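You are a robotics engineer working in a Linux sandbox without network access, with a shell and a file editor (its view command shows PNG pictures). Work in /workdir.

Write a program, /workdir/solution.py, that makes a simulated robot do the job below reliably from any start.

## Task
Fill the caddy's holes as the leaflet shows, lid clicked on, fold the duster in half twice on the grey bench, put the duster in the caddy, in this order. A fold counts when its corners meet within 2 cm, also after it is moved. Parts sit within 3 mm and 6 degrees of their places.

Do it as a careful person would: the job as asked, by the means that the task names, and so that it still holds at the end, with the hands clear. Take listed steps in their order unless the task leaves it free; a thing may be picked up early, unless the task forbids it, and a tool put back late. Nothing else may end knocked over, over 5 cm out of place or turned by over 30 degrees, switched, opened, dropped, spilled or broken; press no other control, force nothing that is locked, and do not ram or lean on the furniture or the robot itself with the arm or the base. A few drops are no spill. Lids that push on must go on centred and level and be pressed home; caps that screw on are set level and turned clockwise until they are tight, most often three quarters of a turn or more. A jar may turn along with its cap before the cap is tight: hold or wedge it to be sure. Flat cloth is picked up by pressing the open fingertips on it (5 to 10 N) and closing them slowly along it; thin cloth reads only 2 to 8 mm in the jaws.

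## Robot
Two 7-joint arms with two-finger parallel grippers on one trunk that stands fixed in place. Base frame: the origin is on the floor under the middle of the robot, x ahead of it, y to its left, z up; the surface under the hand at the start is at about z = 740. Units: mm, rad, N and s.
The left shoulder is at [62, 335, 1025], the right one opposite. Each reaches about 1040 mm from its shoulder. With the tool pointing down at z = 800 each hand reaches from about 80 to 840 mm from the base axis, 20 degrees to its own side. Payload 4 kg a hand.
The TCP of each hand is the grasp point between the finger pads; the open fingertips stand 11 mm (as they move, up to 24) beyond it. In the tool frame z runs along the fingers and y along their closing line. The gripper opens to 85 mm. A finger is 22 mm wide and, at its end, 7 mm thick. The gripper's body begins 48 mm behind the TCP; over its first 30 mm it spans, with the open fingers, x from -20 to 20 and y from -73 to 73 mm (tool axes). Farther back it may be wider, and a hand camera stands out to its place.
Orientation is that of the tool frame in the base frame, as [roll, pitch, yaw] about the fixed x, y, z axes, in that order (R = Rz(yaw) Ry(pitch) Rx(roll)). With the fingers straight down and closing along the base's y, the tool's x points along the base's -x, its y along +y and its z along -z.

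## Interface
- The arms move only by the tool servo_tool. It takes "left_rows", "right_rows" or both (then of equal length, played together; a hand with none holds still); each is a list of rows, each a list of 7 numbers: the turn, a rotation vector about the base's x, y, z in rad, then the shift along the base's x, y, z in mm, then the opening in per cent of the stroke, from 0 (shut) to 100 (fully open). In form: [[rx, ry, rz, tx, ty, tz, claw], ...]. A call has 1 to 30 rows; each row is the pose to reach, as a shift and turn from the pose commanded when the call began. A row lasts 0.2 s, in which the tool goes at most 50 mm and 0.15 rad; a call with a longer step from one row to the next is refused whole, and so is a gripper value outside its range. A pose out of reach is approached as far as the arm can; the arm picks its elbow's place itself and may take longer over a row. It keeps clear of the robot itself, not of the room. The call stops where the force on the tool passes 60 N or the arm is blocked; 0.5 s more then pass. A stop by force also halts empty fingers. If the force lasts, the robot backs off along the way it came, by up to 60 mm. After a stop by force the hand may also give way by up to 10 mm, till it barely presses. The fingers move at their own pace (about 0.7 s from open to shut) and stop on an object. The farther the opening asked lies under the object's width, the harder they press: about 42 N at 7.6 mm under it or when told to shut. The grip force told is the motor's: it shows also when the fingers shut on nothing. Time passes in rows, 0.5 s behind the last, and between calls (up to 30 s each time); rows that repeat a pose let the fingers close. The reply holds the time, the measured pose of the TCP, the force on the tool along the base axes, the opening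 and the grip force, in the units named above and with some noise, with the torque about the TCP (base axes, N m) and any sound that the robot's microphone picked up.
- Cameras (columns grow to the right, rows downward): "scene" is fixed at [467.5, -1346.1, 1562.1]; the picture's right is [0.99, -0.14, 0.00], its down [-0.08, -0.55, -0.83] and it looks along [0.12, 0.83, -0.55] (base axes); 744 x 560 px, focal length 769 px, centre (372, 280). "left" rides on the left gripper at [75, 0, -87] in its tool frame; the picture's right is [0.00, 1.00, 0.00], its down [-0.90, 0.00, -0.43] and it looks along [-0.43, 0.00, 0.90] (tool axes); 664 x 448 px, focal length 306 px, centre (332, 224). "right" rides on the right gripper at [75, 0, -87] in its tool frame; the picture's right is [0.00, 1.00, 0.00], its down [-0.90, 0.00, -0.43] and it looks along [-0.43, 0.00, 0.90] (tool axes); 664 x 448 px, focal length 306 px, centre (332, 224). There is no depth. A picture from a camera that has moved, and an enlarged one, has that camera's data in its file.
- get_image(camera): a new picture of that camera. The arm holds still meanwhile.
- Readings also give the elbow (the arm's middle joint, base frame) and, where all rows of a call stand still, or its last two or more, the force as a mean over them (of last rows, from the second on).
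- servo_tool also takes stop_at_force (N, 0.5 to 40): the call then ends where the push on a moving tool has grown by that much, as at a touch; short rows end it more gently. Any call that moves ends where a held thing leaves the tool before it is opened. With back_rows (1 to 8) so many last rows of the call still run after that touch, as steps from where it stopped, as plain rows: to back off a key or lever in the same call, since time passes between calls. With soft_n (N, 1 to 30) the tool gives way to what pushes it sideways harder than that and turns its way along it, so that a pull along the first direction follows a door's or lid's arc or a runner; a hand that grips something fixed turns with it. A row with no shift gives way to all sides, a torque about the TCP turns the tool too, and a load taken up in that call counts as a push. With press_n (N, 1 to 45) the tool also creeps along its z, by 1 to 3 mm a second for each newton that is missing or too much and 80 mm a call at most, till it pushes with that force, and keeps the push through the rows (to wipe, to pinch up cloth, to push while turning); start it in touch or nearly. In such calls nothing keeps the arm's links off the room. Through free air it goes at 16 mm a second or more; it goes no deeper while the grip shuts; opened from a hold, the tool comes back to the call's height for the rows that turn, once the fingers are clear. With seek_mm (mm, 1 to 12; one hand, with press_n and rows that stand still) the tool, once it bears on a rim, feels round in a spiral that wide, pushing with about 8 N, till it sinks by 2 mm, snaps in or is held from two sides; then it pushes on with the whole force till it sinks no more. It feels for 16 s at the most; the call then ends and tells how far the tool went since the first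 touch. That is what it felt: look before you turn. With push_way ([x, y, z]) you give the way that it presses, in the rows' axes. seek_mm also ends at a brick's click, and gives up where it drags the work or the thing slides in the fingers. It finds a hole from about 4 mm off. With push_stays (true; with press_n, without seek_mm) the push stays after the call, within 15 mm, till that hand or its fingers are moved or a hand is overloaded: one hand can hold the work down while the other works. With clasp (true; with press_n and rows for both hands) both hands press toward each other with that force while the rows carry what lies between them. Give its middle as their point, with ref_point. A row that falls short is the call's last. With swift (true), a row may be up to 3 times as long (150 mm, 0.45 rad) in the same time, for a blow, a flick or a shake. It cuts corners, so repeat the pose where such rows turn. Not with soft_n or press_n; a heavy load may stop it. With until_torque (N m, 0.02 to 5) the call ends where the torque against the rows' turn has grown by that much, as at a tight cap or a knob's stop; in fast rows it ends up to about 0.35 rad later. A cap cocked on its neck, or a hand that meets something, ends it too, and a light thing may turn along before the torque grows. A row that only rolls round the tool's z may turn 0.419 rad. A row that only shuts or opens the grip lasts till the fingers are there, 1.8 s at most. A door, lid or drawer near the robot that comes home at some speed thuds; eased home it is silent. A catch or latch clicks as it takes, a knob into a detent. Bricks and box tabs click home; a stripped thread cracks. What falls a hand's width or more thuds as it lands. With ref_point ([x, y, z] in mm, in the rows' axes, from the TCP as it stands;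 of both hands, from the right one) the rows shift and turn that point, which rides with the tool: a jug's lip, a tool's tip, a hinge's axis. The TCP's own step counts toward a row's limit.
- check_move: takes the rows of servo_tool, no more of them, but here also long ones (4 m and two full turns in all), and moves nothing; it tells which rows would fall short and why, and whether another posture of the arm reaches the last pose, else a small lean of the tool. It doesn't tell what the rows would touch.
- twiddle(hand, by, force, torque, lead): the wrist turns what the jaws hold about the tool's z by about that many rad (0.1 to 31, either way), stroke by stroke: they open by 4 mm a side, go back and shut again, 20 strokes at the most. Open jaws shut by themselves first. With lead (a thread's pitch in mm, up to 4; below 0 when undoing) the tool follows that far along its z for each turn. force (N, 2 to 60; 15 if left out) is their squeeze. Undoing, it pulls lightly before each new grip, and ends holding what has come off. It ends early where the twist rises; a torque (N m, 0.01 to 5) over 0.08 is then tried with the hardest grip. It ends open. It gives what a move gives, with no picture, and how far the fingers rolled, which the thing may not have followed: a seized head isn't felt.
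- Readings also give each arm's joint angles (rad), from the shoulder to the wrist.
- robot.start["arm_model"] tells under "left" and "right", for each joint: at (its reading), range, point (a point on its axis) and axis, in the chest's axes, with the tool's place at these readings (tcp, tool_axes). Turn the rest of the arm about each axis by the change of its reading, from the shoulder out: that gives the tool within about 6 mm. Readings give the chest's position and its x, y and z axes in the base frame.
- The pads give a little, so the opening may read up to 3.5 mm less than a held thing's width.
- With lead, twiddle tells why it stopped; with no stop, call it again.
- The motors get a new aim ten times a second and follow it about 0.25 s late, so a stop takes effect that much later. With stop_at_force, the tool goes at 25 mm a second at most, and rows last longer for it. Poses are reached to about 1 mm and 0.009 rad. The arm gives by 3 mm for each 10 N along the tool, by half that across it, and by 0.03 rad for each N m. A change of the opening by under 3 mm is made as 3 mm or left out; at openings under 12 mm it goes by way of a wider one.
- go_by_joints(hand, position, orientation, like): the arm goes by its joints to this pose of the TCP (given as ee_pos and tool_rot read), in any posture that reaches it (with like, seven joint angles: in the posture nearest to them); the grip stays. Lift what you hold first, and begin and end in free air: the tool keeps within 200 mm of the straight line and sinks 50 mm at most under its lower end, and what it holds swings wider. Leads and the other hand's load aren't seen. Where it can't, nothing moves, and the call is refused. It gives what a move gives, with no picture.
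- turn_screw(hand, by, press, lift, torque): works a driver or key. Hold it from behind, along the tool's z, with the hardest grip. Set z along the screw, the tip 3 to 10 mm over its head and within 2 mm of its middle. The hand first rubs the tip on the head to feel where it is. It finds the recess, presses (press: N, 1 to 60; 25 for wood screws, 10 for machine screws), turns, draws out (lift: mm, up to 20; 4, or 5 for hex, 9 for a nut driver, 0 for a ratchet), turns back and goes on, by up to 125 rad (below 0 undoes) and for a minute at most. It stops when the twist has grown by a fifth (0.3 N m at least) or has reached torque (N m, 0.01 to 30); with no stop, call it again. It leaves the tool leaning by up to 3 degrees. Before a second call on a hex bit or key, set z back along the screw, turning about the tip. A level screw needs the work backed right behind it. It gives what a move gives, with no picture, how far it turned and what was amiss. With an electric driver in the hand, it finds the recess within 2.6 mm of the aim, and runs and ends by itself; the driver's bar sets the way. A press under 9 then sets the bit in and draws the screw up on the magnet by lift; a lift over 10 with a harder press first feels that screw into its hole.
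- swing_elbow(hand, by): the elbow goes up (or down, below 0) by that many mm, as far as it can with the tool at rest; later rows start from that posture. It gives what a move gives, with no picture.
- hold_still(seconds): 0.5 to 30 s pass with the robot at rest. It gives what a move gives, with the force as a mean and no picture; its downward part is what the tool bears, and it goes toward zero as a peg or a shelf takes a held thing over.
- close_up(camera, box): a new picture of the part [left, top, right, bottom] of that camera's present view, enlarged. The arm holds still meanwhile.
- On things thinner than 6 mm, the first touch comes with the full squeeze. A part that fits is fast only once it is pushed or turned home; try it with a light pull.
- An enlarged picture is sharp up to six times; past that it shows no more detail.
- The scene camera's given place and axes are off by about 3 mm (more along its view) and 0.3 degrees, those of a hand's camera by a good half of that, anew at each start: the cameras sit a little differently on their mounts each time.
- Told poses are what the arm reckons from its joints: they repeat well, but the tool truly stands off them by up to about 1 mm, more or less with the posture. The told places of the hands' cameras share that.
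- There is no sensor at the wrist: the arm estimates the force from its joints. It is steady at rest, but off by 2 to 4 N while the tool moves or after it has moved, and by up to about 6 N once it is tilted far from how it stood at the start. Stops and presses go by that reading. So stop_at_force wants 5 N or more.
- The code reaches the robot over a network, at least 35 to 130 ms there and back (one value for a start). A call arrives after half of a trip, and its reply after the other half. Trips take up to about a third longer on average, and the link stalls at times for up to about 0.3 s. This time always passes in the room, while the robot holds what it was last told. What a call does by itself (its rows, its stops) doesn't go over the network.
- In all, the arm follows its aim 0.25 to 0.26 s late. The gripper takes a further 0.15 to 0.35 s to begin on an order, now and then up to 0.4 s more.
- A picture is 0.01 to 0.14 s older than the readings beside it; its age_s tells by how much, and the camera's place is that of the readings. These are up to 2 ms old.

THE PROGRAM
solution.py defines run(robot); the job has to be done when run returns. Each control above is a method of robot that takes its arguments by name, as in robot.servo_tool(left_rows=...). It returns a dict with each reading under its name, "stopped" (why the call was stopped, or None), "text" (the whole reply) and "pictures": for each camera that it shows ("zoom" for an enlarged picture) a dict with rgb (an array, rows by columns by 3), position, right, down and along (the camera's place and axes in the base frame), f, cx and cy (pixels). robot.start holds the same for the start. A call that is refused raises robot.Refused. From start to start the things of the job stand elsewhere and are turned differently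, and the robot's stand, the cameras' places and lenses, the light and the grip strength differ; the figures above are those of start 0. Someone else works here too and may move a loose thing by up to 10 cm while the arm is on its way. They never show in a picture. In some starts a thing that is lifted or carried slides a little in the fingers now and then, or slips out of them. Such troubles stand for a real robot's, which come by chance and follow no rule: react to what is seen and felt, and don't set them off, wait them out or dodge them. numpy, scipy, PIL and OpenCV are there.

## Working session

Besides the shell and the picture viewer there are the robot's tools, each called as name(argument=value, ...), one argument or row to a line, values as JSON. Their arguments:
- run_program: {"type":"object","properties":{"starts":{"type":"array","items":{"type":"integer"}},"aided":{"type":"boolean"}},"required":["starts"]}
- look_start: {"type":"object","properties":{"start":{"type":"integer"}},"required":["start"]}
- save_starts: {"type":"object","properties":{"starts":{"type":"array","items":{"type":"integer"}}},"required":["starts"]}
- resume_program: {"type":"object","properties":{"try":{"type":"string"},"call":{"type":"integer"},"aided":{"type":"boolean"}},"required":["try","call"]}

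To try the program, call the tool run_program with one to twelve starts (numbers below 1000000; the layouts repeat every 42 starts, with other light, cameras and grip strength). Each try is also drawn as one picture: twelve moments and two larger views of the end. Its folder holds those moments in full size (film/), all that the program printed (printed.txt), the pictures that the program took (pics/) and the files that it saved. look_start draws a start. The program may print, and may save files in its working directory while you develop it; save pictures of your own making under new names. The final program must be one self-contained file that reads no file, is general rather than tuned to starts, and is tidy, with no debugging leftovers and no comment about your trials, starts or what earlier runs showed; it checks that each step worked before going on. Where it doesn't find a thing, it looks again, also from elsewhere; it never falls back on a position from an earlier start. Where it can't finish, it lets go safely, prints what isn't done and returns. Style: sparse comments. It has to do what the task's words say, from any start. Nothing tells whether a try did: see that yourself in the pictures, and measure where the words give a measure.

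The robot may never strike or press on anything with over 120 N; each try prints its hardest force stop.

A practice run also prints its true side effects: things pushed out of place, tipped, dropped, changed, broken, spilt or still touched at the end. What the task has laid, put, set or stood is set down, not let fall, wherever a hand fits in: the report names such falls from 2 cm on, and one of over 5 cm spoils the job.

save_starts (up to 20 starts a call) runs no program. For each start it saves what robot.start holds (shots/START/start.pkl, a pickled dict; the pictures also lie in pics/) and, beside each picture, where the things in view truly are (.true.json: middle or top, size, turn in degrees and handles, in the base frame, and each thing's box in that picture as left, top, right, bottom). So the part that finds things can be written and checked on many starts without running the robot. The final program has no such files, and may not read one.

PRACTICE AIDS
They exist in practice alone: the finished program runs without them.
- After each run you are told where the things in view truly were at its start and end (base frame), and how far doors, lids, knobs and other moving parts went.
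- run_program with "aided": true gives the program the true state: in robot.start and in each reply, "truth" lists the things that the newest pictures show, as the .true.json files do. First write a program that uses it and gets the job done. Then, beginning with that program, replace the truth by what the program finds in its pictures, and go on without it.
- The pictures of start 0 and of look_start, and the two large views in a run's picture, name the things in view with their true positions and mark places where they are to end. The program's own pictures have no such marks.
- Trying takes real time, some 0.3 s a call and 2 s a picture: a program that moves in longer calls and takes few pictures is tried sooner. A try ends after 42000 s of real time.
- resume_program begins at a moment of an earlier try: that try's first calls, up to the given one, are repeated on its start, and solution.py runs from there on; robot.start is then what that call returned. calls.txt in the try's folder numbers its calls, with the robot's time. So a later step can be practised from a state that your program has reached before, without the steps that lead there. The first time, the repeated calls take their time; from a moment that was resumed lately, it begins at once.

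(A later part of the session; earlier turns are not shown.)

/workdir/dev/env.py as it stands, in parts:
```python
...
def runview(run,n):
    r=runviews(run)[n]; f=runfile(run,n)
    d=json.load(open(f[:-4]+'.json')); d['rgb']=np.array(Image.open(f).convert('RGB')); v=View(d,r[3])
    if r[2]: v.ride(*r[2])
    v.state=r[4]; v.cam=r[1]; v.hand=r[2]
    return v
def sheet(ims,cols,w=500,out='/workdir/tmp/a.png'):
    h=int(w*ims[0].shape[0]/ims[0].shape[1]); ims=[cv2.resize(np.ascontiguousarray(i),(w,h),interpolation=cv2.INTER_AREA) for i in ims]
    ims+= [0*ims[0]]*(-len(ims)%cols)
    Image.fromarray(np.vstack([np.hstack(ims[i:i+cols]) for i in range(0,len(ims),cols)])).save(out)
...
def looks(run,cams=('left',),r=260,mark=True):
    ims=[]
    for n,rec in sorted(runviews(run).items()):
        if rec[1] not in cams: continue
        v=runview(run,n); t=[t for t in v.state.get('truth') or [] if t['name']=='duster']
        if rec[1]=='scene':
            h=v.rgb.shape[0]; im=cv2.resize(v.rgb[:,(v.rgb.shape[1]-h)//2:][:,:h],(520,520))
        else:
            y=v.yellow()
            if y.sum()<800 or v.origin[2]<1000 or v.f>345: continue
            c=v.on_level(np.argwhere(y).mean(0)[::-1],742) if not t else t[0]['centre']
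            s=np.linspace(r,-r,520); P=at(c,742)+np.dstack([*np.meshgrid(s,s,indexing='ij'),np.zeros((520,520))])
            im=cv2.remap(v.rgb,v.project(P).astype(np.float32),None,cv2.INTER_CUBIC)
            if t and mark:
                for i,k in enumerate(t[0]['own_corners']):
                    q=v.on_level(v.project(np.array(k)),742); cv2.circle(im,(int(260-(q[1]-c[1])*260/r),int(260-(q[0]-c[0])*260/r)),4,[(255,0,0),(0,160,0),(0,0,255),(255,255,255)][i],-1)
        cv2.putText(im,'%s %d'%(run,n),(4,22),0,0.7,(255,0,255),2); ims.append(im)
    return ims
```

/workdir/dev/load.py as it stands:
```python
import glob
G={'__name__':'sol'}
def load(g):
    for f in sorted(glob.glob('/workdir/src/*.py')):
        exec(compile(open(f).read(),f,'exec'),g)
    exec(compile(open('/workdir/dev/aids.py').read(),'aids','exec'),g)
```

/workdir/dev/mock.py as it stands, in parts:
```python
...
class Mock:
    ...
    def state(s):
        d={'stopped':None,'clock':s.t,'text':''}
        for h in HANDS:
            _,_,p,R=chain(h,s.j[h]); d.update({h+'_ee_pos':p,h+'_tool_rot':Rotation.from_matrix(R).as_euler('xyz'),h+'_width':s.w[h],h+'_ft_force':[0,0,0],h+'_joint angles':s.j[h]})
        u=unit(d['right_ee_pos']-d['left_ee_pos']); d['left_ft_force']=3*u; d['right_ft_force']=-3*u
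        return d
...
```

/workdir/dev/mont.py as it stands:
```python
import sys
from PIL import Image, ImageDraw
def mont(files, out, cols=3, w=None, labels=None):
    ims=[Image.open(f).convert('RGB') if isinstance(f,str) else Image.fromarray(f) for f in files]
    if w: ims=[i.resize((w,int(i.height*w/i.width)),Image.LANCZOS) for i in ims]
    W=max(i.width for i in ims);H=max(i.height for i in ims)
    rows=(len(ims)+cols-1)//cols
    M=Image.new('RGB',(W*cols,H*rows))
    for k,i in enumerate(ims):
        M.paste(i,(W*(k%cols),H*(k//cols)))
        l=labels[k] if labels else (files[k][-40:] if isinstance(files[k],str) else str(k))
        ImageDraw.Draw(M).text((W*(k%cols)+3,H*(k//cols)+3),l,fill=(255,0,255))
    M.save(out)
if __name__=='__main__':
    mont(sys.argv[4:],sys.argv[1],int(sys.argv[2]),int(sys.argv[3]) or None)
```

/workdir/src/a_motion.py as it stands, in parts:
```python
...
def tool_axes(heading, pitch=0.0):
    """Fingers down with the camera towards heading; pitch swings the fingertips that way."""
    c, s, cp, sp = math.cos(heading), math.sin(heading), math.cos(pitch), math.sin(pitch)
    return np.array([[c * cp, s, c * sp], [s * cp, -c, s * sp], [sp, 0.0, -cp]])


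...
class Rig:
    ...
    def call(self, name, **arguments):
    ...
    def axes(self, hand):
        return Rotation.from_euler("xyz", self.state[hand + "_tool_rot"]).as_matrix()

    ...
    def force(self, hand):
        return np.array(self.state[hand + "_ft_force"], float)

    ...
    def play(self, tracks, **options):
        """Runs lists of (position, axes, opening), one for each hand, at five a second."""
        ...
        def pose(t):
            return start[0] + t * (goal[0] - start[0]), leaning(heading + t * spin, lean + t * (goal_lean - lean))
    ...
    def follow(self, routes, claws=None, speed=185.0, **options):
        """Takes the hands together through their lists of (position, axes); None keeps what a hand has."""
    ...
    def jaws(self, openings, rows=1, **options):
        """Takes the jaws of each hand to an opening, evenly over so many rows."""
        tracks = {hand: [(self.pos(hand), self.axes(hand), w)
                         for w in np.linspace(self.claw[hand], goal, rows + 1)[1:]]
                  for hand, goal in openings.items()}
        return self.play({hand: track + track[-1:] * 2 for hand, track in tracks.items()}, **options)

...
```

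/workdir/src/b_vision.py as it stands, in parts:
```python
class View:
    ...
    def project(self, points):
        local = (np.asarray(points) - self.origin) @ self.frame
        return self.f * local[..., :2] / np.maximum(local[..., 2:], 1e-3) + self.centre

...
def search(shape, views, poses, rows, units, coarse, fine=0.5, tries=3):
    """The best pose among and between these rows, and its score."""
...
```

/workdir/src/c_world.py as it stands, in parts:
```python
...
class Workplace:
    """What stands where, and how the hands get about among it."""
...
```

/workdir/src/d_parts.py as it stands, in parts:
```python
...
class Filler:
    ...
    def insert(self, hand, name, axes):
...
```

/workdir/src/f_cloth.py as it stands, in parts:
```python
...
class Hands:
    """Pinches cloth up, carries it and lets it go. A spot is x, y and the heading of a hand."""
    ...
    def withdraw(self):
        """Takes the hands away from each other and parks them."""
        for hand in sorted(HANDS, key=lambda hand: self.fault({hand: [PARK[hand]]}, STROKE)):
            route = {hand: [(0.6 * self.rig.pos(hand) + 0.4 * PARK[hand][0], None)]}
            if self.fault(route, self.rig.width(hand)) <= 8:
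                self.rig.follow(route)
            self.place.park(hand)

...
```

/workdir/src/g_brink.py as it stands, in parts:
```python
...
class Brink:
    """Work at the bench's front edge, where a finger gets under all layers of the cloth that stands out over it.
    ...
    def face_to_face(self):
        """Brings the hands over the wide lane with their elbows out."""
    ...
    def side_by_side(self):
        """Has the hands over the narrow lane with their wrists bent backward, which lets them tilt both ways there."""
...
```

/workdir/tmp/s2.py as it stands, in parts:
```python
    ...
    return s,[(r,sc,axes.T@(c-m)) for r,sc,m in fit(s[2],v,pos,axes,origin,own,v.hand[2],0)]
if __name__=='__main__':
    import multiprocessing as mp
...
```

```bash
cd /workdir && cat tmp/head.py; cat tmp/stub_full.py; for s in 43 58 47; do grep -B1 "'stop_at_force': 5" runs/079_start$s/trace.txt | sed -e 's/ C\[\[.*\]\]//' -e 's/J\[[^]]*\]//g' -e 's/lean\[[^]]*\]//g' -e "s/servo_tool {'left_rows'://" -e "s/'right_rows'.*}//" -e 's/stops so far.*//' | grep -v '^--' | cut -c1-215 | sed -n 5,12p; done
```

```text
import os; os.environ['OPENBLAS_NUM_THREADS']='1'
import sys; sys.path.insert(0,'/workdir/dev')
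import load; load.load(globals())
def run(robot):
    place=restore(robot); d=Duster(place); d.__dict__.update(place.extra); h,rig,b=d.hands,d.rig,d.brink
    rig._sv=View(__import__('pickle').load(open('/workdir/shots/%d/start.pkl'%(startno()%42),'rb'))['pictures']['scene'])
    def P(tag): print(tag,rig.width('left'),rig.width('right'),str(corners(rig).astype(int).tolist()).replace(' ',''))
    def Z(p,r=110): zoom_scene(rig,p,r)
    def rel(hand): k=(corners(rig)-h.tip(hand))@rig.axes(hand); return str(k[np.linalg.norm(k,axis=1)<70].round().astype(int).tolist()).replace(' ','')
    e=expno()
import os; os.environ['OPENBLAS_NUM_THREADS']='1'
import sys; sys.path.insert(0,'/workdir/dev')
import load; load.load(globals())
def run(robot):
    place=restore(robot) if robot.start['clock']>1 else None
    if place is None:
        place=Workplace(Rig(robot)); place.extra=None
        place.find_parts(place.survey())
        f=Filler(place); f.fill(); print(len(f.fitted),end=' | ')
        for h in HANDS: place.park(h)
        checkpoint(place,'filled')
    d=Duster(place); d.__dict__.update(place.extra or {})
    d.once=robot.start['clock']>1
    try: d.put_away()
    except Enough: pass
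163 t324.3 (862s)  26,  l [ 260.1  145.8 1042.3] hd61  w3.1 F[-1.  -1.4 -1.3]  r [ 265.4  -39.4 1042.1] hd100  w1.9 F[ 0.9 -1.5 -1. ]   
164 t326.1 (872s)  19,  l [ 260.4  156.2 1042.7] hd61  w3.1 F[ 0.8 -0.1 -2.3]  r [ 266.4  -49.8 1042.3] hd100  w1.9 F[-0.5  0.7 -0.5]   stopped in row 6 (right hand): the force on the tool changed by as much as was 
179 t363.0 (1022s)  25,  l [ 275.5  156.9 1043.2] hd-86  w1.9 F[ 0.6 -1.7 -2. ]  r [ 271.5  -42.4 1041.6] hd-89  w1.9 F[ 1.  -1.8 -1. ]   
180 t364.4 (1029s)  18,  l [ 275.8  160.  1043.4] hd-86  w1.9 F[-1.2 -1.5  0.3]  r [ 272.3  -45.3 1041.2] hd-89  w1.9 F[ 0.4  0.9 -1.2]   stopped in row 4 (left hand): the force on the tool changed by as much as was
194 t405.7 (1186s)  27,  l [ 276.4  165.5 1042.9] hd88  w4.8 F[-1.2  0.3 -0.5]  r [ 271.9  -48.5 1043.2] hd90  w2.9 F[ 0.2 -1.5 -1.3]   
195 t407.4 (1193s)  6,  l [ 275.   178.7 1043.1] hd88  w1.9 F[-1.   1.8  0.5]  r [ 271.3  -62.5 1042.6] hd90  w2.9 F[-1.3 -1.5 -0.1]   stopped in row 5 (right hand): the force on the tool changed by as much as was a
223 t481.6 (1461s) servo_tool { l [ 200.4  159.8 1042.8] hd95  w3.6 F[-1.6 -0.2 -1.8]  r [ 193.2  -36.6 1042. ] hd92  w1.9 F[ 1.  -0.3 -2.6]   
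224 t483.4 (1470s) servo_tool { l [ 201.6  169.7 1043.5] hd95  w3.6 F[-0.4  0.  -2.4]  r [ 193.3  -47.3 1043.1] hd91  w1.9 F[1.2 0.5 0.2]   stopped in row 6 (left hand): the force on the tool changed by as much as w
970 t1558.9 (1913s)  25,  l [ 316.7   94.7 1042.8] hd72  w3.1 F[-3.1  1.7 -1.8]  r [ 322.3  -99.1 1042.8] hd100  w2.3 F[-0.5  1.1 -0.3]   
971 t1560.7 (1921s)  18,  l [ 317.1  105.9 1042.7] hd72  w3.1 F[-1.3 -0.1 -2.2]  r [ 321.6 -109.7 1042.2] hd100  w2.3 F[ 1.1 -0.4  0.8]   stopped in row 6 (left hand): the force on the tool changed by as much as was
998 t1615.5 (2060s)  26,  l [ 322.8  103.5 1041.9] hd85  w3.6 F[-2.4 -0.1 -2.8]  r [ 326.4 -108.2 1042.2] hd89  w2.3 F[ 2.  -0.7 -0.1]   
999 t1617.0 (2066s)  16,  l [ 323.4  109.6 1041.8] hd85  w3.6 F[-2.2 -0.2 -0.1]  r [ 326.1 -113.3 1042.1] hd89  w2.3 F[ 0.6  0.9 -0.7]   stopped in row 4 (right hand): the force on the tool changed by as much as was
1013 t1654.4 (2159s)  20,  l [ 323.8   93.6 1043.3] hd-91  w3.6 F[ 0.1 -0.1 -2. ]  r [ 323.1  -91.8 1043.4] hd-86  w2.1 F[ 0.4 -1.5  0. ]   
1014 t1656.0 (2165s)  19,  l [ 324.7  102.  1043. ] hd-91  w3.6 F[-1.3 -0.5 -1.2]  r [ 324.6 -100.6 1042.9] hd-86  w2.1 F[-2.1  0.7 -0.3]   stopped in row 5 (right hand): the force on the tool changed by as much as 
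1028 t1692.1 (2264s)  24,  l [ 323.8   94.6 1042.1] hd-92  w2.3 F[-0.2 -1.3 -2.8]  r [ 324.4  -96.9 1043.2] hd-89  w2.1 F[ 0.2 -0.9 -1.3]   
1029 t1693.7 (2270s)  9,  l [ 324.5  103.9 1042.5] hd-92  w2.3 F[-2.7  0.2 -2.2]  r [ 324.7 -107.  1043.1] hd-89  w2.1 F[ 0.9 -2.8 -1.7]   stopped in row 5 (right hand): the force on the tool changed by as much as w
710 t1243.3 (1705s)  24,  l [ 317.7   90.4 1042.3] hd74  w3.6 F[-0.3 -1.   1.3]  r [ 321.   -92.6 1043.3] hd99  w2.3 F[ 1.5  1.7 -1.6]   
711 t1245.2 (1713s)  20,  l [ 318.   100.1 1042.8] hd75  w3.6 F[ 0.4 -0.3  0.5]  r [ 321.1 -104.5 1043.8] hd99  w2.3 F[ 0.3  3.8 -1.2]   stopped in row 6 (left hand): the force on the tool changed by as much as was 
725 t1287.5 (1840s)  26,  l [ 326.7   94.4 1043.1] hd-91  w2.1 F[ 1.7 -0.3  0.2]  r [ 325.6  -95.5 1043.5] hd-87  w2.9 F[ 1.   2.1 -3.3]   
726 t1289.2 (1847s)  19,  l [ 326.6  102.5 1043.7] hd-91  w2.1 F[-1.4 -3.2  2.1]  r [ 325.4 -104.1 1043.7] hd-87  w2.9 F[ 1.   3.1 -3.6]   stopped in row 5 (left hand): the force on the tool changed by as much as wa
740 t1326.7 (1951s)  26,  l [ 327.6  108.8 1043.3] hd89  w2.3 F[ 0.3 -1.1  2.5]  r [ 329.3 -110.3 1042.2] hd86  w2.3 F[ 2.3  1.9 -1.8]   
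741 t1328.5 (1956s)  15,  l [ 327.8  119.4 1043.6] hd89  w2.3 F[-2.  -3.4  0.4]  r [ 329.8 -120.1 1042.3] hd86  w2.3 F[ 0.7  3.6 -1.9]   stopped in row 6 (right hand): the force on the tool changed by as much as was
755 t1369.6 (2073s)  26,  l [ 326.4   83.8 1042.9] hd-90  w2.3 F[-1.6 -0.1  2.9]  r [ 326.1  -87.6 1042.7] hd-93  w2.3 F[ 0.8  2.2 -2.3]   
756 t1371.4 (2080s)  12,  l [ 326.5   95.7 1043.3] hd-90  w2.3 F[-0.5 -1.8  0.7]  r [ 327.4 -100.4 1042.1] hd-92  w2.3 F[ 0.3  1.8 -1.8]   stopped in row 6 (left hand): the force on the tool changed by as much as wa
```

```bash
cd /workdir && cat > solution.py <<'EOF'
import os; os.environ['OPENBLAS_NUM_THREADS']='1'
import sys; sys.path.insert(0,'/workdir/dev')
import load; load.load(globals())
def run(robot):
    rig=Rig(robot); f=open('f.txt','w')
    def P(tag):
        f.write('%s %.0f '%(tag,rig.pos('left')[1]-rig.pos('right')[1])+' '.join('%s %s'%(np.array2string(rig.force(h),precision=1),np.array2string(np.array(rig.state[h+'_ft_torque']),precision=3)) for h in HANDS)+' %s\n'%(rig.state['stopped'] or '')[:20])
    for step,still in ((5,3),(5,0),(10,3)):
        rig.follow({h:[(at((420,150*SIDE[h]),950),tool_axes(math.pi/2))] for h in HANDS},dict.fromkeys(HANDS,0))
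        rig.follow({h:[(at((320,100*SIDE[h]),1043),tool_axes(math.pi/2))] for h in HANDS})
        P('start')
        for k in range(10):
            rig.play({h:[(rig.pos(h)+[0,step*SIDE[h],0],rig.axes(h),0)]*(1+still) for h in HANDS}); P('step')
    rig.call('hold_still',seconds=1); P('hold'); rig.call('hold_still',seconds=1); P('hold')
    f.write(rig.state['text']+str(list(rig.state)))
    f.close()
EOF
```

```text
(no output)
```

run_program(
  starts=[2],
  aided=true,
)

```text
start 2: the program ran to its end; ended at 57 s after 39 calls; force stops 0; side effects: none; picture: runs/080_start2/film.png
truly, at the start (base frame, mm): wooden caddy middle [628.0, -341.0, 757.0], turned -178.0 degrees; blue polish can middle [524.0, -48.0, 761.0], turned 97.0 degrees; white lime stick middle [684.0, 277.0, 768.0], turned -94.0 degrees; red rouge bar middle [575.0, 357.0, 771.0], turned -164.0 degrees; dabbing brush middle [646.0, -140.0, 781.0], turned -38.0 degrees; can lid middle [688.0, 94.0, 745.0], turned -174.0 degrees; duster middle [768.0, 284.0, 762.0], its own corners [[802.0, 367.0, 741.0], [785.0, 285.0, 741.0], [783.0, 143.0, 741.0], [695.0, 224.0, 777.0]], 23% lying open; grey bench top [825.0, -30.0, 740.0], turned -90.0 degrees; caddy top [629.0, -383.0, 746.0], turned -178.0 degrees
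truly, at the end (base frame, mm): wooden caddy middle [628.0, -341.0, 757.0], turned -178.0 degrees; blue polish can middle [524.0, -48.0, 761.0], turned 97.0 degrees; white lime stick middle [684.0, 277.0, 768.0], turned -94.0 degrees; red rouge bar middle [575.0, 357.0, 771.0], turned -164.0 degrees; dabbing brush middle [646.0, -140.0, 781.0], turned -38.0 degrees; can lid middle [688.0, 94.0, 745.0], turned -174.0 degrees; duster middle [768.0, 284.0, 762.0], its own corners [[802.0, 367.0, 741.0], [785.0, 285.0, 741.0], [783.0, 143.0, 741.0], [695.0, 224.0, 777.0]], 23% lying open; grey bench top [825.0, -30.0, 740.0], turned -90.0 degrees; caddy top [629.0, -383.0, 746.0], turned -178.0 degrees
```

```bash
cd /workdir && cat runs/080_start2/f.txt
```

```text
start 200 [0.6 0.3 2.4] [-0.33  0.33  0.19] [ 0.  -1.3 -0.9] [ 0.15  0.07 -0.03] 
step 209 [0.4 0.  1.4] [-0.21  0.21  0.06] [1.3 2.5 1. ] [-0.31  0.24  0.  ] 
step 219 [0.9 0.4 1.3] [ 0.06  0.16 -0.04] [ 0.2  2.  -0.3] [-0.23  0.08 -0.15] 
step 228 [0.9 0.4 1.8] [ 0.05  0.17 -0.15] [ 0.9  2.  -0.5] [-0.23  0.22 -0.19] 
step 239 [0.2 0.5 1.8] [ 0.01  0.16 -0.05] [ 0.2  1.9 -1.1] [-0.25 -0.03 -0.27] 
step 249 [0.1 0.7 2.2] [ 0.14 -0.01  0.14] [ 0.1  1.6 -0.5] [-0.14  0.04 -0.19] 
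step 260 [0.4 0.3 2.6] [0.08 0.03 0.03] [ 1.   0.6 -1. ] [-0.15  0.3  -0.05] 
step 269 [1.5 0.2 2.5] [0.12 0.16 0.02] [ 1.3  2.2 -1. ] [-0.35  0.3  -0.04] 
step 280 [0.4 1.  1.9] [0.   0.04 0.06] [ 0.7  2.  -1. ] [-0.34  0.35 -0.16] 
step 289 [1.4 1.4 1.1] [-0.31  0.14  0.07] [0.3 1.3 0.1] [-0.28  0.25 -0.1 ] 
step 299 [1.4 0.8 1.5] [-0.16  0.24  0.11] [-1.1  1.4  0.7] [-0.32 -0.05 -0.14] 
start 200 [1.5 1.1 1.3] [-0.1   0.25 -0.19] [ 0.8  0.3 -0.8] [-0.04  0.35 -0.12] 
step 211 [0.2 0.9 0.6] [-0.04  0.02  0.07] [ 0.6  0.5 -0.3] [-0.17  0.32 -0.11] 
step 221 [-0.3 -0.5  0.2] [ 0.03 -0.01 -0.02] [-0.4  2.8  0. ] [-0.47  0.14 -0.08] 
step 230 [-0.3  0.1  2.1] [0.   0.06 0.  ] [ 0.   1.5 -0.5] [-0.27  0.18 -0.2 ] 
step 241 [-1.1  0.5  1.3] [ 0.   -0.09  0.12] [-0.5  2.  -0.3] [-0.32  0.12 -0.05] 
step 251 [-0.6  0.6  1.3] [-0.08  0.04  0.1 ] [0.2 2.5 0.8] [-0.38  0.23 -0.07] 
step 261 [0.1 0.4 0.9] [0.01 0.   0.22] [ 0.9  2.3 -0.3] [-0.33  0.33 -0.02] 
step 270 [-0.1  0.7  1.4] [ 0.1  -0.02  0.2 ] [-0.8 -0.5  1.9] [ 0.19  0.07 -0.06] 
step 281 [-0.5  0.6  1.4] [-0.1  -0.05  0.11] [-0.4  3.1  0.7] [-0.43  0.14 -0.07] 
step 290 [0.  1.2 1.9] [-0.18  0.    0.15] [1.1 1.4 0.4] [-0.23  0.36 -0.08] 
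step 301 [0.5 1.1 1. ] [-0.14 -0.07  0.09] [-0.9  1.5 -0.6] [-0.27  0.09  0.  ] 
start 200 [0.1 1.3 0.7] [-0.22 -0.04 -0.01] [ 1.5  0.7 -0.9] [-0.06  0.28 -0.13] 
step 219 [-0.4  0.7  0.8] [-0.2  -0.05  0.05] [ 0.9  1.1 -0.4] [-0.15  0.25 -0.09] 
step 239 [ 0.5 -0.1  1.9] [ 0.13  0.14 -0.07] [-1.4  1.6  0.2] [-0.31  0.02 -0.12] 
step 259 [1.1 0.6 1.4] [-0.04  0.23  0.05] [-0.3  1.4 -1.8] [-0.32  0.18  0.  ] 
step 280 [-0.4  0.4  1.3] [-0.04  0.04 -0.07] [ 0.1  2.1 -1.2] [-0.23  0.21 -0.02] 
step 299 [-0.5 -0.2  1.6] [-0.01  0.14  0.17] [ 1.5  2.8 -0.4] [-0.38  0.43 -0.02] 
step 320 [-1.2  0.   0.5] [ 0.07 -0.17  0.11] [ 0.3  1.7 -0.5] [-0.33  0.12 -0.2 ] 
step 340 [-0.1  0.4 -0.3] [-0.17 -0.11  0.23] [ 0.9  0.7 -0.8] [-0.11  0.17 -0.12] 
step 360 [0.4 0.4 1. ] [0.01 0.1  0.09] [ 0.5  1.3 -0.3] [-0.19  0.2  -0.17] 
step 379 [1.  0.4 1.5] [0.01 0.05 0.12] [-1.2  0.7 -0.7] [-0.29 -0.09 -0.17] 
step 399 [1.  0.4 1.7] [-0.06  0.23  0.11] [ 0.   0.  -1.2] [-0.06  0.1  -0.06] 
hold 399 [0.8 0.4 1.5] [-0.09  0.21  0.11] [ 0.   0.  -1.2] [-0.04  0.11 -0.05] 
hold 399 [0.8 0.2 1.4] [-0.07  0.19  0.09] [-0.1  0.  -1.2] [-0.05  0.09 -0.03] 
clock: 56.6
left_ee_pos: [320.4, 199.6, 1043.0]
left_tool_rot: [3.138, 0.003, 1.569]
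left_ft_force: [0.8, 0.2, 1.4]
left_mean force: [0.82, 0.26, 1.53]
left_ft_torque: [-0.07, 0.19, 0.09]
left_width: 0.0
left_finger_force: 23.0
left_joint angles: [0.822, -0.037, 0.354, 1.906, 0.012, 1.267, -2.042]
left_elbow: [55.1, 344.1, 1445.2]
right_ee_pos: [320.0, -199.7, 1043.1]
right_tool_rot: [3.14, 0.002, 1.571]
right_ft_force: [-0.1, 0.0, -1.2]
right_mean force: [-0.05, 0.02, -1.16]
right_ft_torque: [-0.05, 0.09, -0.03]
right_width: 0.0
right_finger_force: 19.5
right_joint angles: [0.086, -0.014, -0.368, 1.885, -0.003, 1.269, 1.119]
right_elbow: [51.8, -336.0, 1444.7]
chest position: [-0.0, 0.1, 1024.8]
chest axes: [[1.0, 0.0, 0.0], [0.0, 1.0, 0.0], [0.0, 0.0, 1.0]]['stopped', 'text', 'clock', 'left_ee_pos', 'left_tool_rot', 'left_ft_force', 'left_ft_torque', 'left_width', 'left_finger_force', 'left_joint angles', 'left_elbow', 'right_ee_pos', 'right_tool_rot', 'right_ft_force', 'right_ft_torque', 'right_width', 'right_finger_force', 'right_joint angles', 'right_elbow', 'chest position', 'chest axes', 'truth', 'pictures', 'arm_model', "left joints allow a turn about the tool's z of", "right joints allow a turn about the tool's z of", 'left_mean force', 'right_mean force']
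```

```bash
cd /workdir
cat > solution.py <<'EOF'
import os; os.environ['OPENBLAS_NUM_THREADS']='1'
import sys; sys.path.insert(0,'/workdir/dev')
import load; load.load(globals())
import pickle,re
def run(robot):
    rig=Rig(robot); f=open('f.txt','w')
    p=Workplace(rig); p.bench,p.caddy,p.leaflet=pickle.load(open('/workdir/tmp/layouts.pkl','rb'))[3][:3]
    h=Hands(p); b=Brink(h); b.face_to_face()
    f.write('%s %s\n'%(b.wide[:4],b.narrow[:4]))
    def probe(tag):
      for width in (70,50,30):
        b.go((0,60,0.4),width=width); rig.jaws(dict.fromkeys(HANDS,width),2)
        for tilt in (0.5,0.4,0.3):
          for x in (190,205):
            out=[]
            for hand in HANDS:
                rows=[]; zs=[40,20]+list(range(10,-46,-2))
                for z in zs:
                    q,r=b.pose(hand,(x-b.x,z,tilt),width)
                    rows.append([*map(float,Rotation.from_matrix(r@rig.axes(hand).T).as_rotvec()),*map(float,q-rig.pos(hand)),100*width/85])
                t=robot.check_move(**{hand+'_rows':rows})['text']
                m=re.search(r'rows? (\d+)',t); out.append(zs[int(m[1])-1] if m else None)
            f.write('%s w%d tilt%.1f x%d %s\n'%(tag,width,tilt,x,out)); f.flush()
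      f.write(t[:400]+'\n')
    probe('wide')
    b.go((40,110,0.2),width=4); h.withdraw()
    with b.side_by_side(): probe('narrow')
    f.close()
EOF
```

```text
(no output)
```

run_program(
  starts=[2],
  aided=true,
)

```text
start 2: the program ran to its end; ended at 87 s after 100 calls; force stops 0; side effects: none; picture: runs/081_start2/film.png
truly, at the start (base frame, mm): wooden caddy middle [628.0, -341.0, 757.0], turned -178.0 degrees; blue polish can middle [524.0, -48.0, 761.0], turned 97.0 degrees; white lime stick middle [684.0, 277.0, 768.0], turned -94.0 degrees; red rouge bar middle [575.0, 357.0, 771.0], turned -164.0 degrees; dabbing brush middle [646.0, -140.0, 781.0], turned -38.0 degrees; can lid middle [688.0, 94.0, 745.0], turned -174.0 degrees; duster middle [768.0, 284.0, 762.0], its own corners [[802.0, 367.0, 741.0], [785.0, 285.0, 741.0], [783.0, 143.0, 741.0], [695.0, 224.0, 777.0]], 23% lying open; grey bench top [825.0, -30.0, 740.0], turned -90.0 degrees; caddy top [629.0, -383.0, 746.0], turned -178.0 degrees
truly, at the end (base frame, mm): wooden caddy middle [628.0, -341.0, 757.0], turned -178.0 degrees; blue polish can middle [524.0, -48.0, 761.0], turned 97.0 degrees; white lime stick middle [684.0, 277.0, 768.0], turned -94.0 degrees; red rouge bar middle [575.0, 357.0, 771.0], turned -164.0 degrees; dabbing brush middle [646.0, -140.0, 781.0], turned -38.0 degrees; can lid middle [688.0, 94.0, 745.0], turned -174.0 degrees; duster middle [768.0, 284.0, 762.0], its own corners [[802.0, 367.0, 741.0], [785.0, 285.0, 741.0], [783.0, 143.0, 741.0], [695.0, 224.0, 777.0]], 23% lying open; grey bench top [825.0, -30.0, 740.0], turned -90.0 degrees; caddy top [629.0, -383.0, 746.0], turned -178.0 degrees
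```

```bash
cd /workdir && cat runs/081_start2/f.txt; for s in 43 45 51; do grep -m1 -B1 "would meet" runs/079_start$s/trace.txt | tail -1 | sed -e 's/ C\[\[.*\]\]//' -e 's/J\[[^]]*\]//g' | cut -c1-420; done
```

```text
(np.float64(3.9710818963966), np.int64(20), 312.0, 0.4) (np.float64(2.7659919324073994), np.int64(0), 156.0, 0.4)
wide w70 tilt0.5 x190 [-22, -22]
wide w70 tilt0.5 x205 [-22, -24]
wide w70 tilt0.4 x190 [-26, -28]
wide w70 tilt0.4 x205 [-26, -30]
wide w70 tilt0.3 x190 [-30, -32]
wide w70 tilt0.3 x205 [-32, -34]
wide w50 tilt0.5 x190 [-22, -22]
wide w50 tilt0.5 x205 [-22, -24]
wide w50 tilt0.4 x190 [-26, -28]
wide w50 tilt0.4 x205 [-26, -28]
wide w50 tilt0.3 x190 [-30, -32]
wide w50 tilt0.3 x205 [-34, -34]
wide w30 tilt0.5 x190 [-22, -22]
wide w30 tilt0.5 x205 [-22, -24]
wide w30 tilt0.4 x190 [-26, -28]
wide w30 tilt0.4 x205 [-26, -28]
wide w30 tilt0.3 x190 [-30, -32]
wide w30 tilt0.3 x205 [-32, -34]
right hand would fall short: row 25, 26, 27, 28, 29, 30 (row 25: the arm would meet the robot's body; short by 4.0 mm and 0.0 rad; no clear posture reaches the last pose from here; it does with the tool turned by [0.017, 0.262, -0.052] rad about the base axes)
narrow w70 tilt0.5 x190 [-22, -20]
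narrow w70 tilt0.5 x205 [-26, -26]
narrow w70 tilt0.4 x190 [-28, -26]
narrow w70 tilt0.4 x205 [-30, -30]
narrow w70 tilt0.3 x190 [-32, -32]
narrow w70 tilt0.3 x205 [-36, -36]
narrow w50 tilt0.5 x190 [-20, -20]
narrow w50 tilt0.5 x205 [-26, -26]
narrow w50 tilt0.4 x190 [-26, -26]
narrow w50 tilt0.4 x205 [-30, -30]
narrow w50 tilt0.3 x190 [-32, -32]
narrow w50 tilt0.3 x205 [-36, -36]
narrow w30 tilt0.5 x190 [-20, -22]
narrow w30 tilt0.5 x205 [-26, -26]
narrow w30 tilt0.4 x190 [-26, -28]
narrow w30 tilt0.4 x205 [-30, -30]
narrow w30 tilt0.3 x190 [-32, -34]
narrow w30 tilt0.3 x205 [-36, -36]
right hand would fall short: row 26, 27, 28, 29, 30 (row 26: the arm would meet the robot's body; short by 4.0 mm and 0.0 rad; no clear posture reaches the last pose from here; it does with the tool turned by [0.0, 0.262, 0.0] rad about the base axes)
320 t738.7 (2127s) servo_tool {'left_rows': 6, 'right_rows': 6} l [231.2 197.5 751. ] hd-84 lean[24. 25.] w78.8 F[-1.5 -0.6 -1.1]  r [229.2 -77.8 747.5] hd89 lean[26. -3.] w78.5 F[ 0.1 -0.8 -2.6]   left hand out of reach, approached as far as the arm can: row 5 (row 5: the arm would meet the robot's body; short by 5.0 mm and 0.0 rad)
185 t350.5 (805s) servo_tool {'left_rows': 6, 'right_rows': 6} l [217.9 155.8 753.1] hd-86 lean[22. 18.] w85.3 F[ 1.2 -1.   1.8]  r [ 225.4 -116.9  753.4] hd88 lean[ 23. -10.] w85.3 F[ 1.4 -1.7  1.8]   left hand out of reach, approached as far as the arm can: row 6 (row 6: the arm would meet the robot's body; short by 16.0 mm and 0.0 rad) | right hand out of reach, approached as far as the arm can: row 6 (row 6: the 
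286 t519.3 (1044s) servo_tool {'left_rows': 7, 'right_rows': 7} l [226.9 186.1 751.5] hd-85 lean[25. 21.] w78.9 F[ 0.9  0.8 -2.2]  r [ 225.7 -103.6  747.2] hd89 lean[25. -7.] w78.9 F[-0.7 -2.6  0.4]   left hand out of reach, approached as far as the arm can: row 6 (row 6: the arm would meet the robot's body; short by 5.0 mm and 0.0 rad)
```

```bash
cd /workdir && grep -B5 "TROUBLE the duster's edge" runs/079_start44/notes.txt | cut -c1-200 | head -24; grep -h -B3 "TROUBLE the jaws jammed" runs/079_start*/notes.txt | grep pinched; grep -h "pinched" runs/079_start*/notes.txt | wc -l; grep -h "INSPECT" runs/07[789]_start*/notes.txt | wc -l;  grep "INSPECT" runs/07[789]_start*/notes.txt | sed -e 's/runs.//' -e 's/.notes.txt//' -e 's/  */ /g' | cut -c1-130
```

```text
[886 t1762] drawn [[694, 152, 742], [679, -158, 741], [450, -146, 732], [459, 157, 743]] sides [235, 310, 229, 303] open 0.86 top 749.00 w 3.90 3.90
[889 t1764] near 466.23 [458.2 142.9] [ 447.2 -125.2]
[895 t1773] drawn [[686, 152, 742], [679, -158, 741], [452, -154, 730], [452, 152, 736]] sides [234, 310, 227, 306] open 0.86 top 749.00 w 2.80 3.90
[898 t1775] near 466.23 [451.  134.1] [ 448.2 -134.6]
[902 t1788] scooped [12.4, 1.6]
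[910 t1800] TROUBLE the duster's edge did not come into the jaws
--
[919 t1813] CHECKPOINT f0_15
[919 t1813] NEAT 0 [271.6 314. ] 0.96 True gap 0
[929 t1833] drawn [[688, 157, 742], [685, -154, 741], [451, -152, 741], [451, 153, 737]] sides [237, 311, 234, 305] open 0.85 top 748.00 w 4.40 3.70
[932 t1835] near 465.11 [451.2 136.9] [ 451.1 -136.1]
[936 t1848] scooped [12.9, 1.6]
[944 t1861] TROUBLE the duster's edge did not come into the jaws
--
[953 t1873] CHECKPOINT f0_16
[953 t1873] NEAT 0 [271.4 316.3] 0.97 True gap 0
[963 t1893] drawn [[687, 160, 742], [687, -152, 741], [452, -152, 742], [450, 155, 735]] sides [237, 312, 235, 307] open 0.86 top 748.00 w 3.90 3.90
[966 t1896] near 465.48 [449.5 137.2] [ 453.5 -136.6]
[970 t1910] scooped [12.9, 1.6]
[978 t1923] TROUBLE the duster's edge did not come into the jaws
[208 t442] pinched [4.8, 16.1] [1.9, 15.6] [0.1, -0.1]
[687 t1285] pinched [14.0, 2.1] [14.0, 2.1] [0.4, 0.1]
[480 t818] pinched [12.5, 5.3] [12.5, 4.1] [0.4, -0.0]
[753 t1478] pinched [14.9, 3.6] [14.9, 3.6] [0.0, -0.0]
[237 t429] pinched [4.0, 12.5] [3.2, 12.5] [0.4, -0.0]
[409 t827] pinched [13.6, 8.3] [13.1, 2.9] [0.0, 0.0]
[474 t991] pinched [10.4, 14.1] [7.7, 13.1] [-0.0, -0.0]
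131
25
077_start4:[232 t460] INSPECT 2 [516.5 68.4] [454.1 -4.7 0.1] [159. 160.8] 15.84
077_start4:[281 t591] INSPECT 3 [ 714.4 -613.3] [ 675.6 -522.3 -0.4] [169.8 157.8] 24.52
078_start4:[232 t460] INSPECT 2 [516.4 68.3] [453.9 -4.6 0.1] [159. 160.6] 15.84
078_start4:[268 t546] INSPECT 3 [ 638.8 -430.1] [ 668. -522.3 -0.5] [164.1 157.5] 14.76
079_start44:[772 t1472] INSPECT 1 [831. 115.3] [671.9 84.2 -0.2] [318.4 160.1] 5.20
079_start44:[775 t1478] INSPECT 1 [545.1 185.3] [671.9 84.2 -0.2] [318.4 160.1] 5.20
079_start44:[812 t1574] INSPECT 2 [627.7 74.7] [561.5 3.9 0. ] [161.1 160.9] 21.68
079_start47:[863 t1635] INSPECT 1 [ 369.7 -123.8] [502.5 -29.8 0.2] [320.2 159.1] 15.00
079_start47:[866 t1639] INSPECT 1 [660.6 -68.5] [502.5 -29.8 0.2] [320.2 159.1] 15.00
079_start47:[912 t1736] INSPECT 2 [474.9 -80.6] [409.8 -3.7 -0.1] [161.9 171. ] 26.02
079_start50:[590 t1072] INSPECT 1 [773.6 103. ] [612.2 81.4 -0.3] [320.2 159.4] 18.03
079_start50:[593 t1078] INSPECT 1 [490.3 189.2] [612.2 81.4 -0.3] [320.2 159.4] 18.03
079_start50:[630 t1169] INSPECT 2 [566.2 81.6] [511. -2.9 0.2] [159.7 173.4] 27.53
079_start53:[432 t913] INSPECT 1 [493.3 179.1] [620.8 79.4 -0.2] [318.6 158.3] 9.22
079_start53:[435 t918] INSPECT 1 [779.7 110.1] [620.8 79.4 -0.2] [318.6 158.3] 9.22
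079_start53:[472 t1006] INSPECT 2 [570.8 72.6] [507.3 -0.2 0.1] [163.8 157.5] 7.68
079_start53:[508 t1088] INSPECT 3 [ 676.9 -274. ] [ 644.9 -366.3 0.5] [165.6 158.8] 11.36
079_start58:[1150 t1980] INSPECT 1 [ 393.4 -126.4] [515. -22.2 0.3] [314.6 158.4] 5.74
079_start58:[1153 t1985] INSPECT 1 [673.1 -47.4] [515. -22.2 0.3] [314.6 158.4] 5.74
079_start58:[1190 t2072] INSPECT 2 [465.4 -69.1] [400.5 4. -0.1] [161.2 163.2] 10.63
079_start58:[1228 t2161] INSPECT 3 [ 603. -504.3] [ 528. -435.9 0. ] [173.8 161. ] 20.05
079_start62:[385 t758] INSPECT 1 [732.8 73.7] [570.8 57.7 -0.3] [319.4 160.8] 21.28
079_start62:[388 t763] INSPECT 1 [453.8 170.9] [570.8 57.7 -0.3] [319.4 160.8] 21.28
079_start66:[288 t546] INSPECT 1 [431.8 220.8] [564.6 129.6 -0.2] [324.6 140. ] 47.75
079_start66:[291 t550] INSPECT 1 [724.3 151.1] [564.6 129.6 -0.2] [324.6 140. ] 47.75
```

```bash
cd /workdir && cat > tmp/ins.py <<'EOF'
import sys; sys.path.insert(0,'/workdir/dev')
from env import *
import re
def inspects(pat):
    out=[]
    for f in sorted(glob.glob('/workdir/runs/%s_start*/notes.txt'%pat)):
        run=f.split('/')[-2]
        for l in open(f):
            m=re.match(r'\[(\d+) .*INSPECT (\d) \[(.*?)\] \[(.*?)\] \[(.*?)\] ([\d.]+)',l)
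            if m: out.append((run,int(m[1]),int(m[2]),*[np.array(m[k].split(),float) for k in (3,4,5)],float(m[6])))
    return out
def crop(e,mark=True):
    run,n,st,p,fr,size,g=e
    v=runview(run,n); im=v.rgb.copy(); k=np.array([t for t in v.state['truth'] if t['name']=='duster'][0]['own_corners'])
    if mark:
        for q,c in zip(v.project(k),k):
            cv2.circle(im,tuple(q.astype(int).tolist()),3,(255,0,0),-1); cv2.putText(im,'%d'%(c[2]-740-6*(st==3)),tuple((q+5).astype(int).tolist()),0,0.6,(0,0,255),1)
    h=im.shape[0]; im=np.ascontiguousarray(im[:,(im.shape[1]-h)//2:][:,:h])
    cv2.putText(im,'%s %d st%d gap%d'%(run.replace('_start',' '),n,st,g),(4,22),0,0.8,(255,0,255),2); return im
if __name__=='__main__':
    ev=[e for e in inspects(sys.argv[1]) if str(e[2]) in sys.argv[2]]
    a=int(sys.argv[3]) if len(sys.argv)>3 else 0
    print(len(ev)); sheet([crop(e) for e in ev[a:a+15]],5,320)
EOF
python3 tmp/ins.py '07[789]' 23 && cp tmp/a.png tmp/b.png && python3 tmp/ins.py 079 1
```

```text
11
14
```

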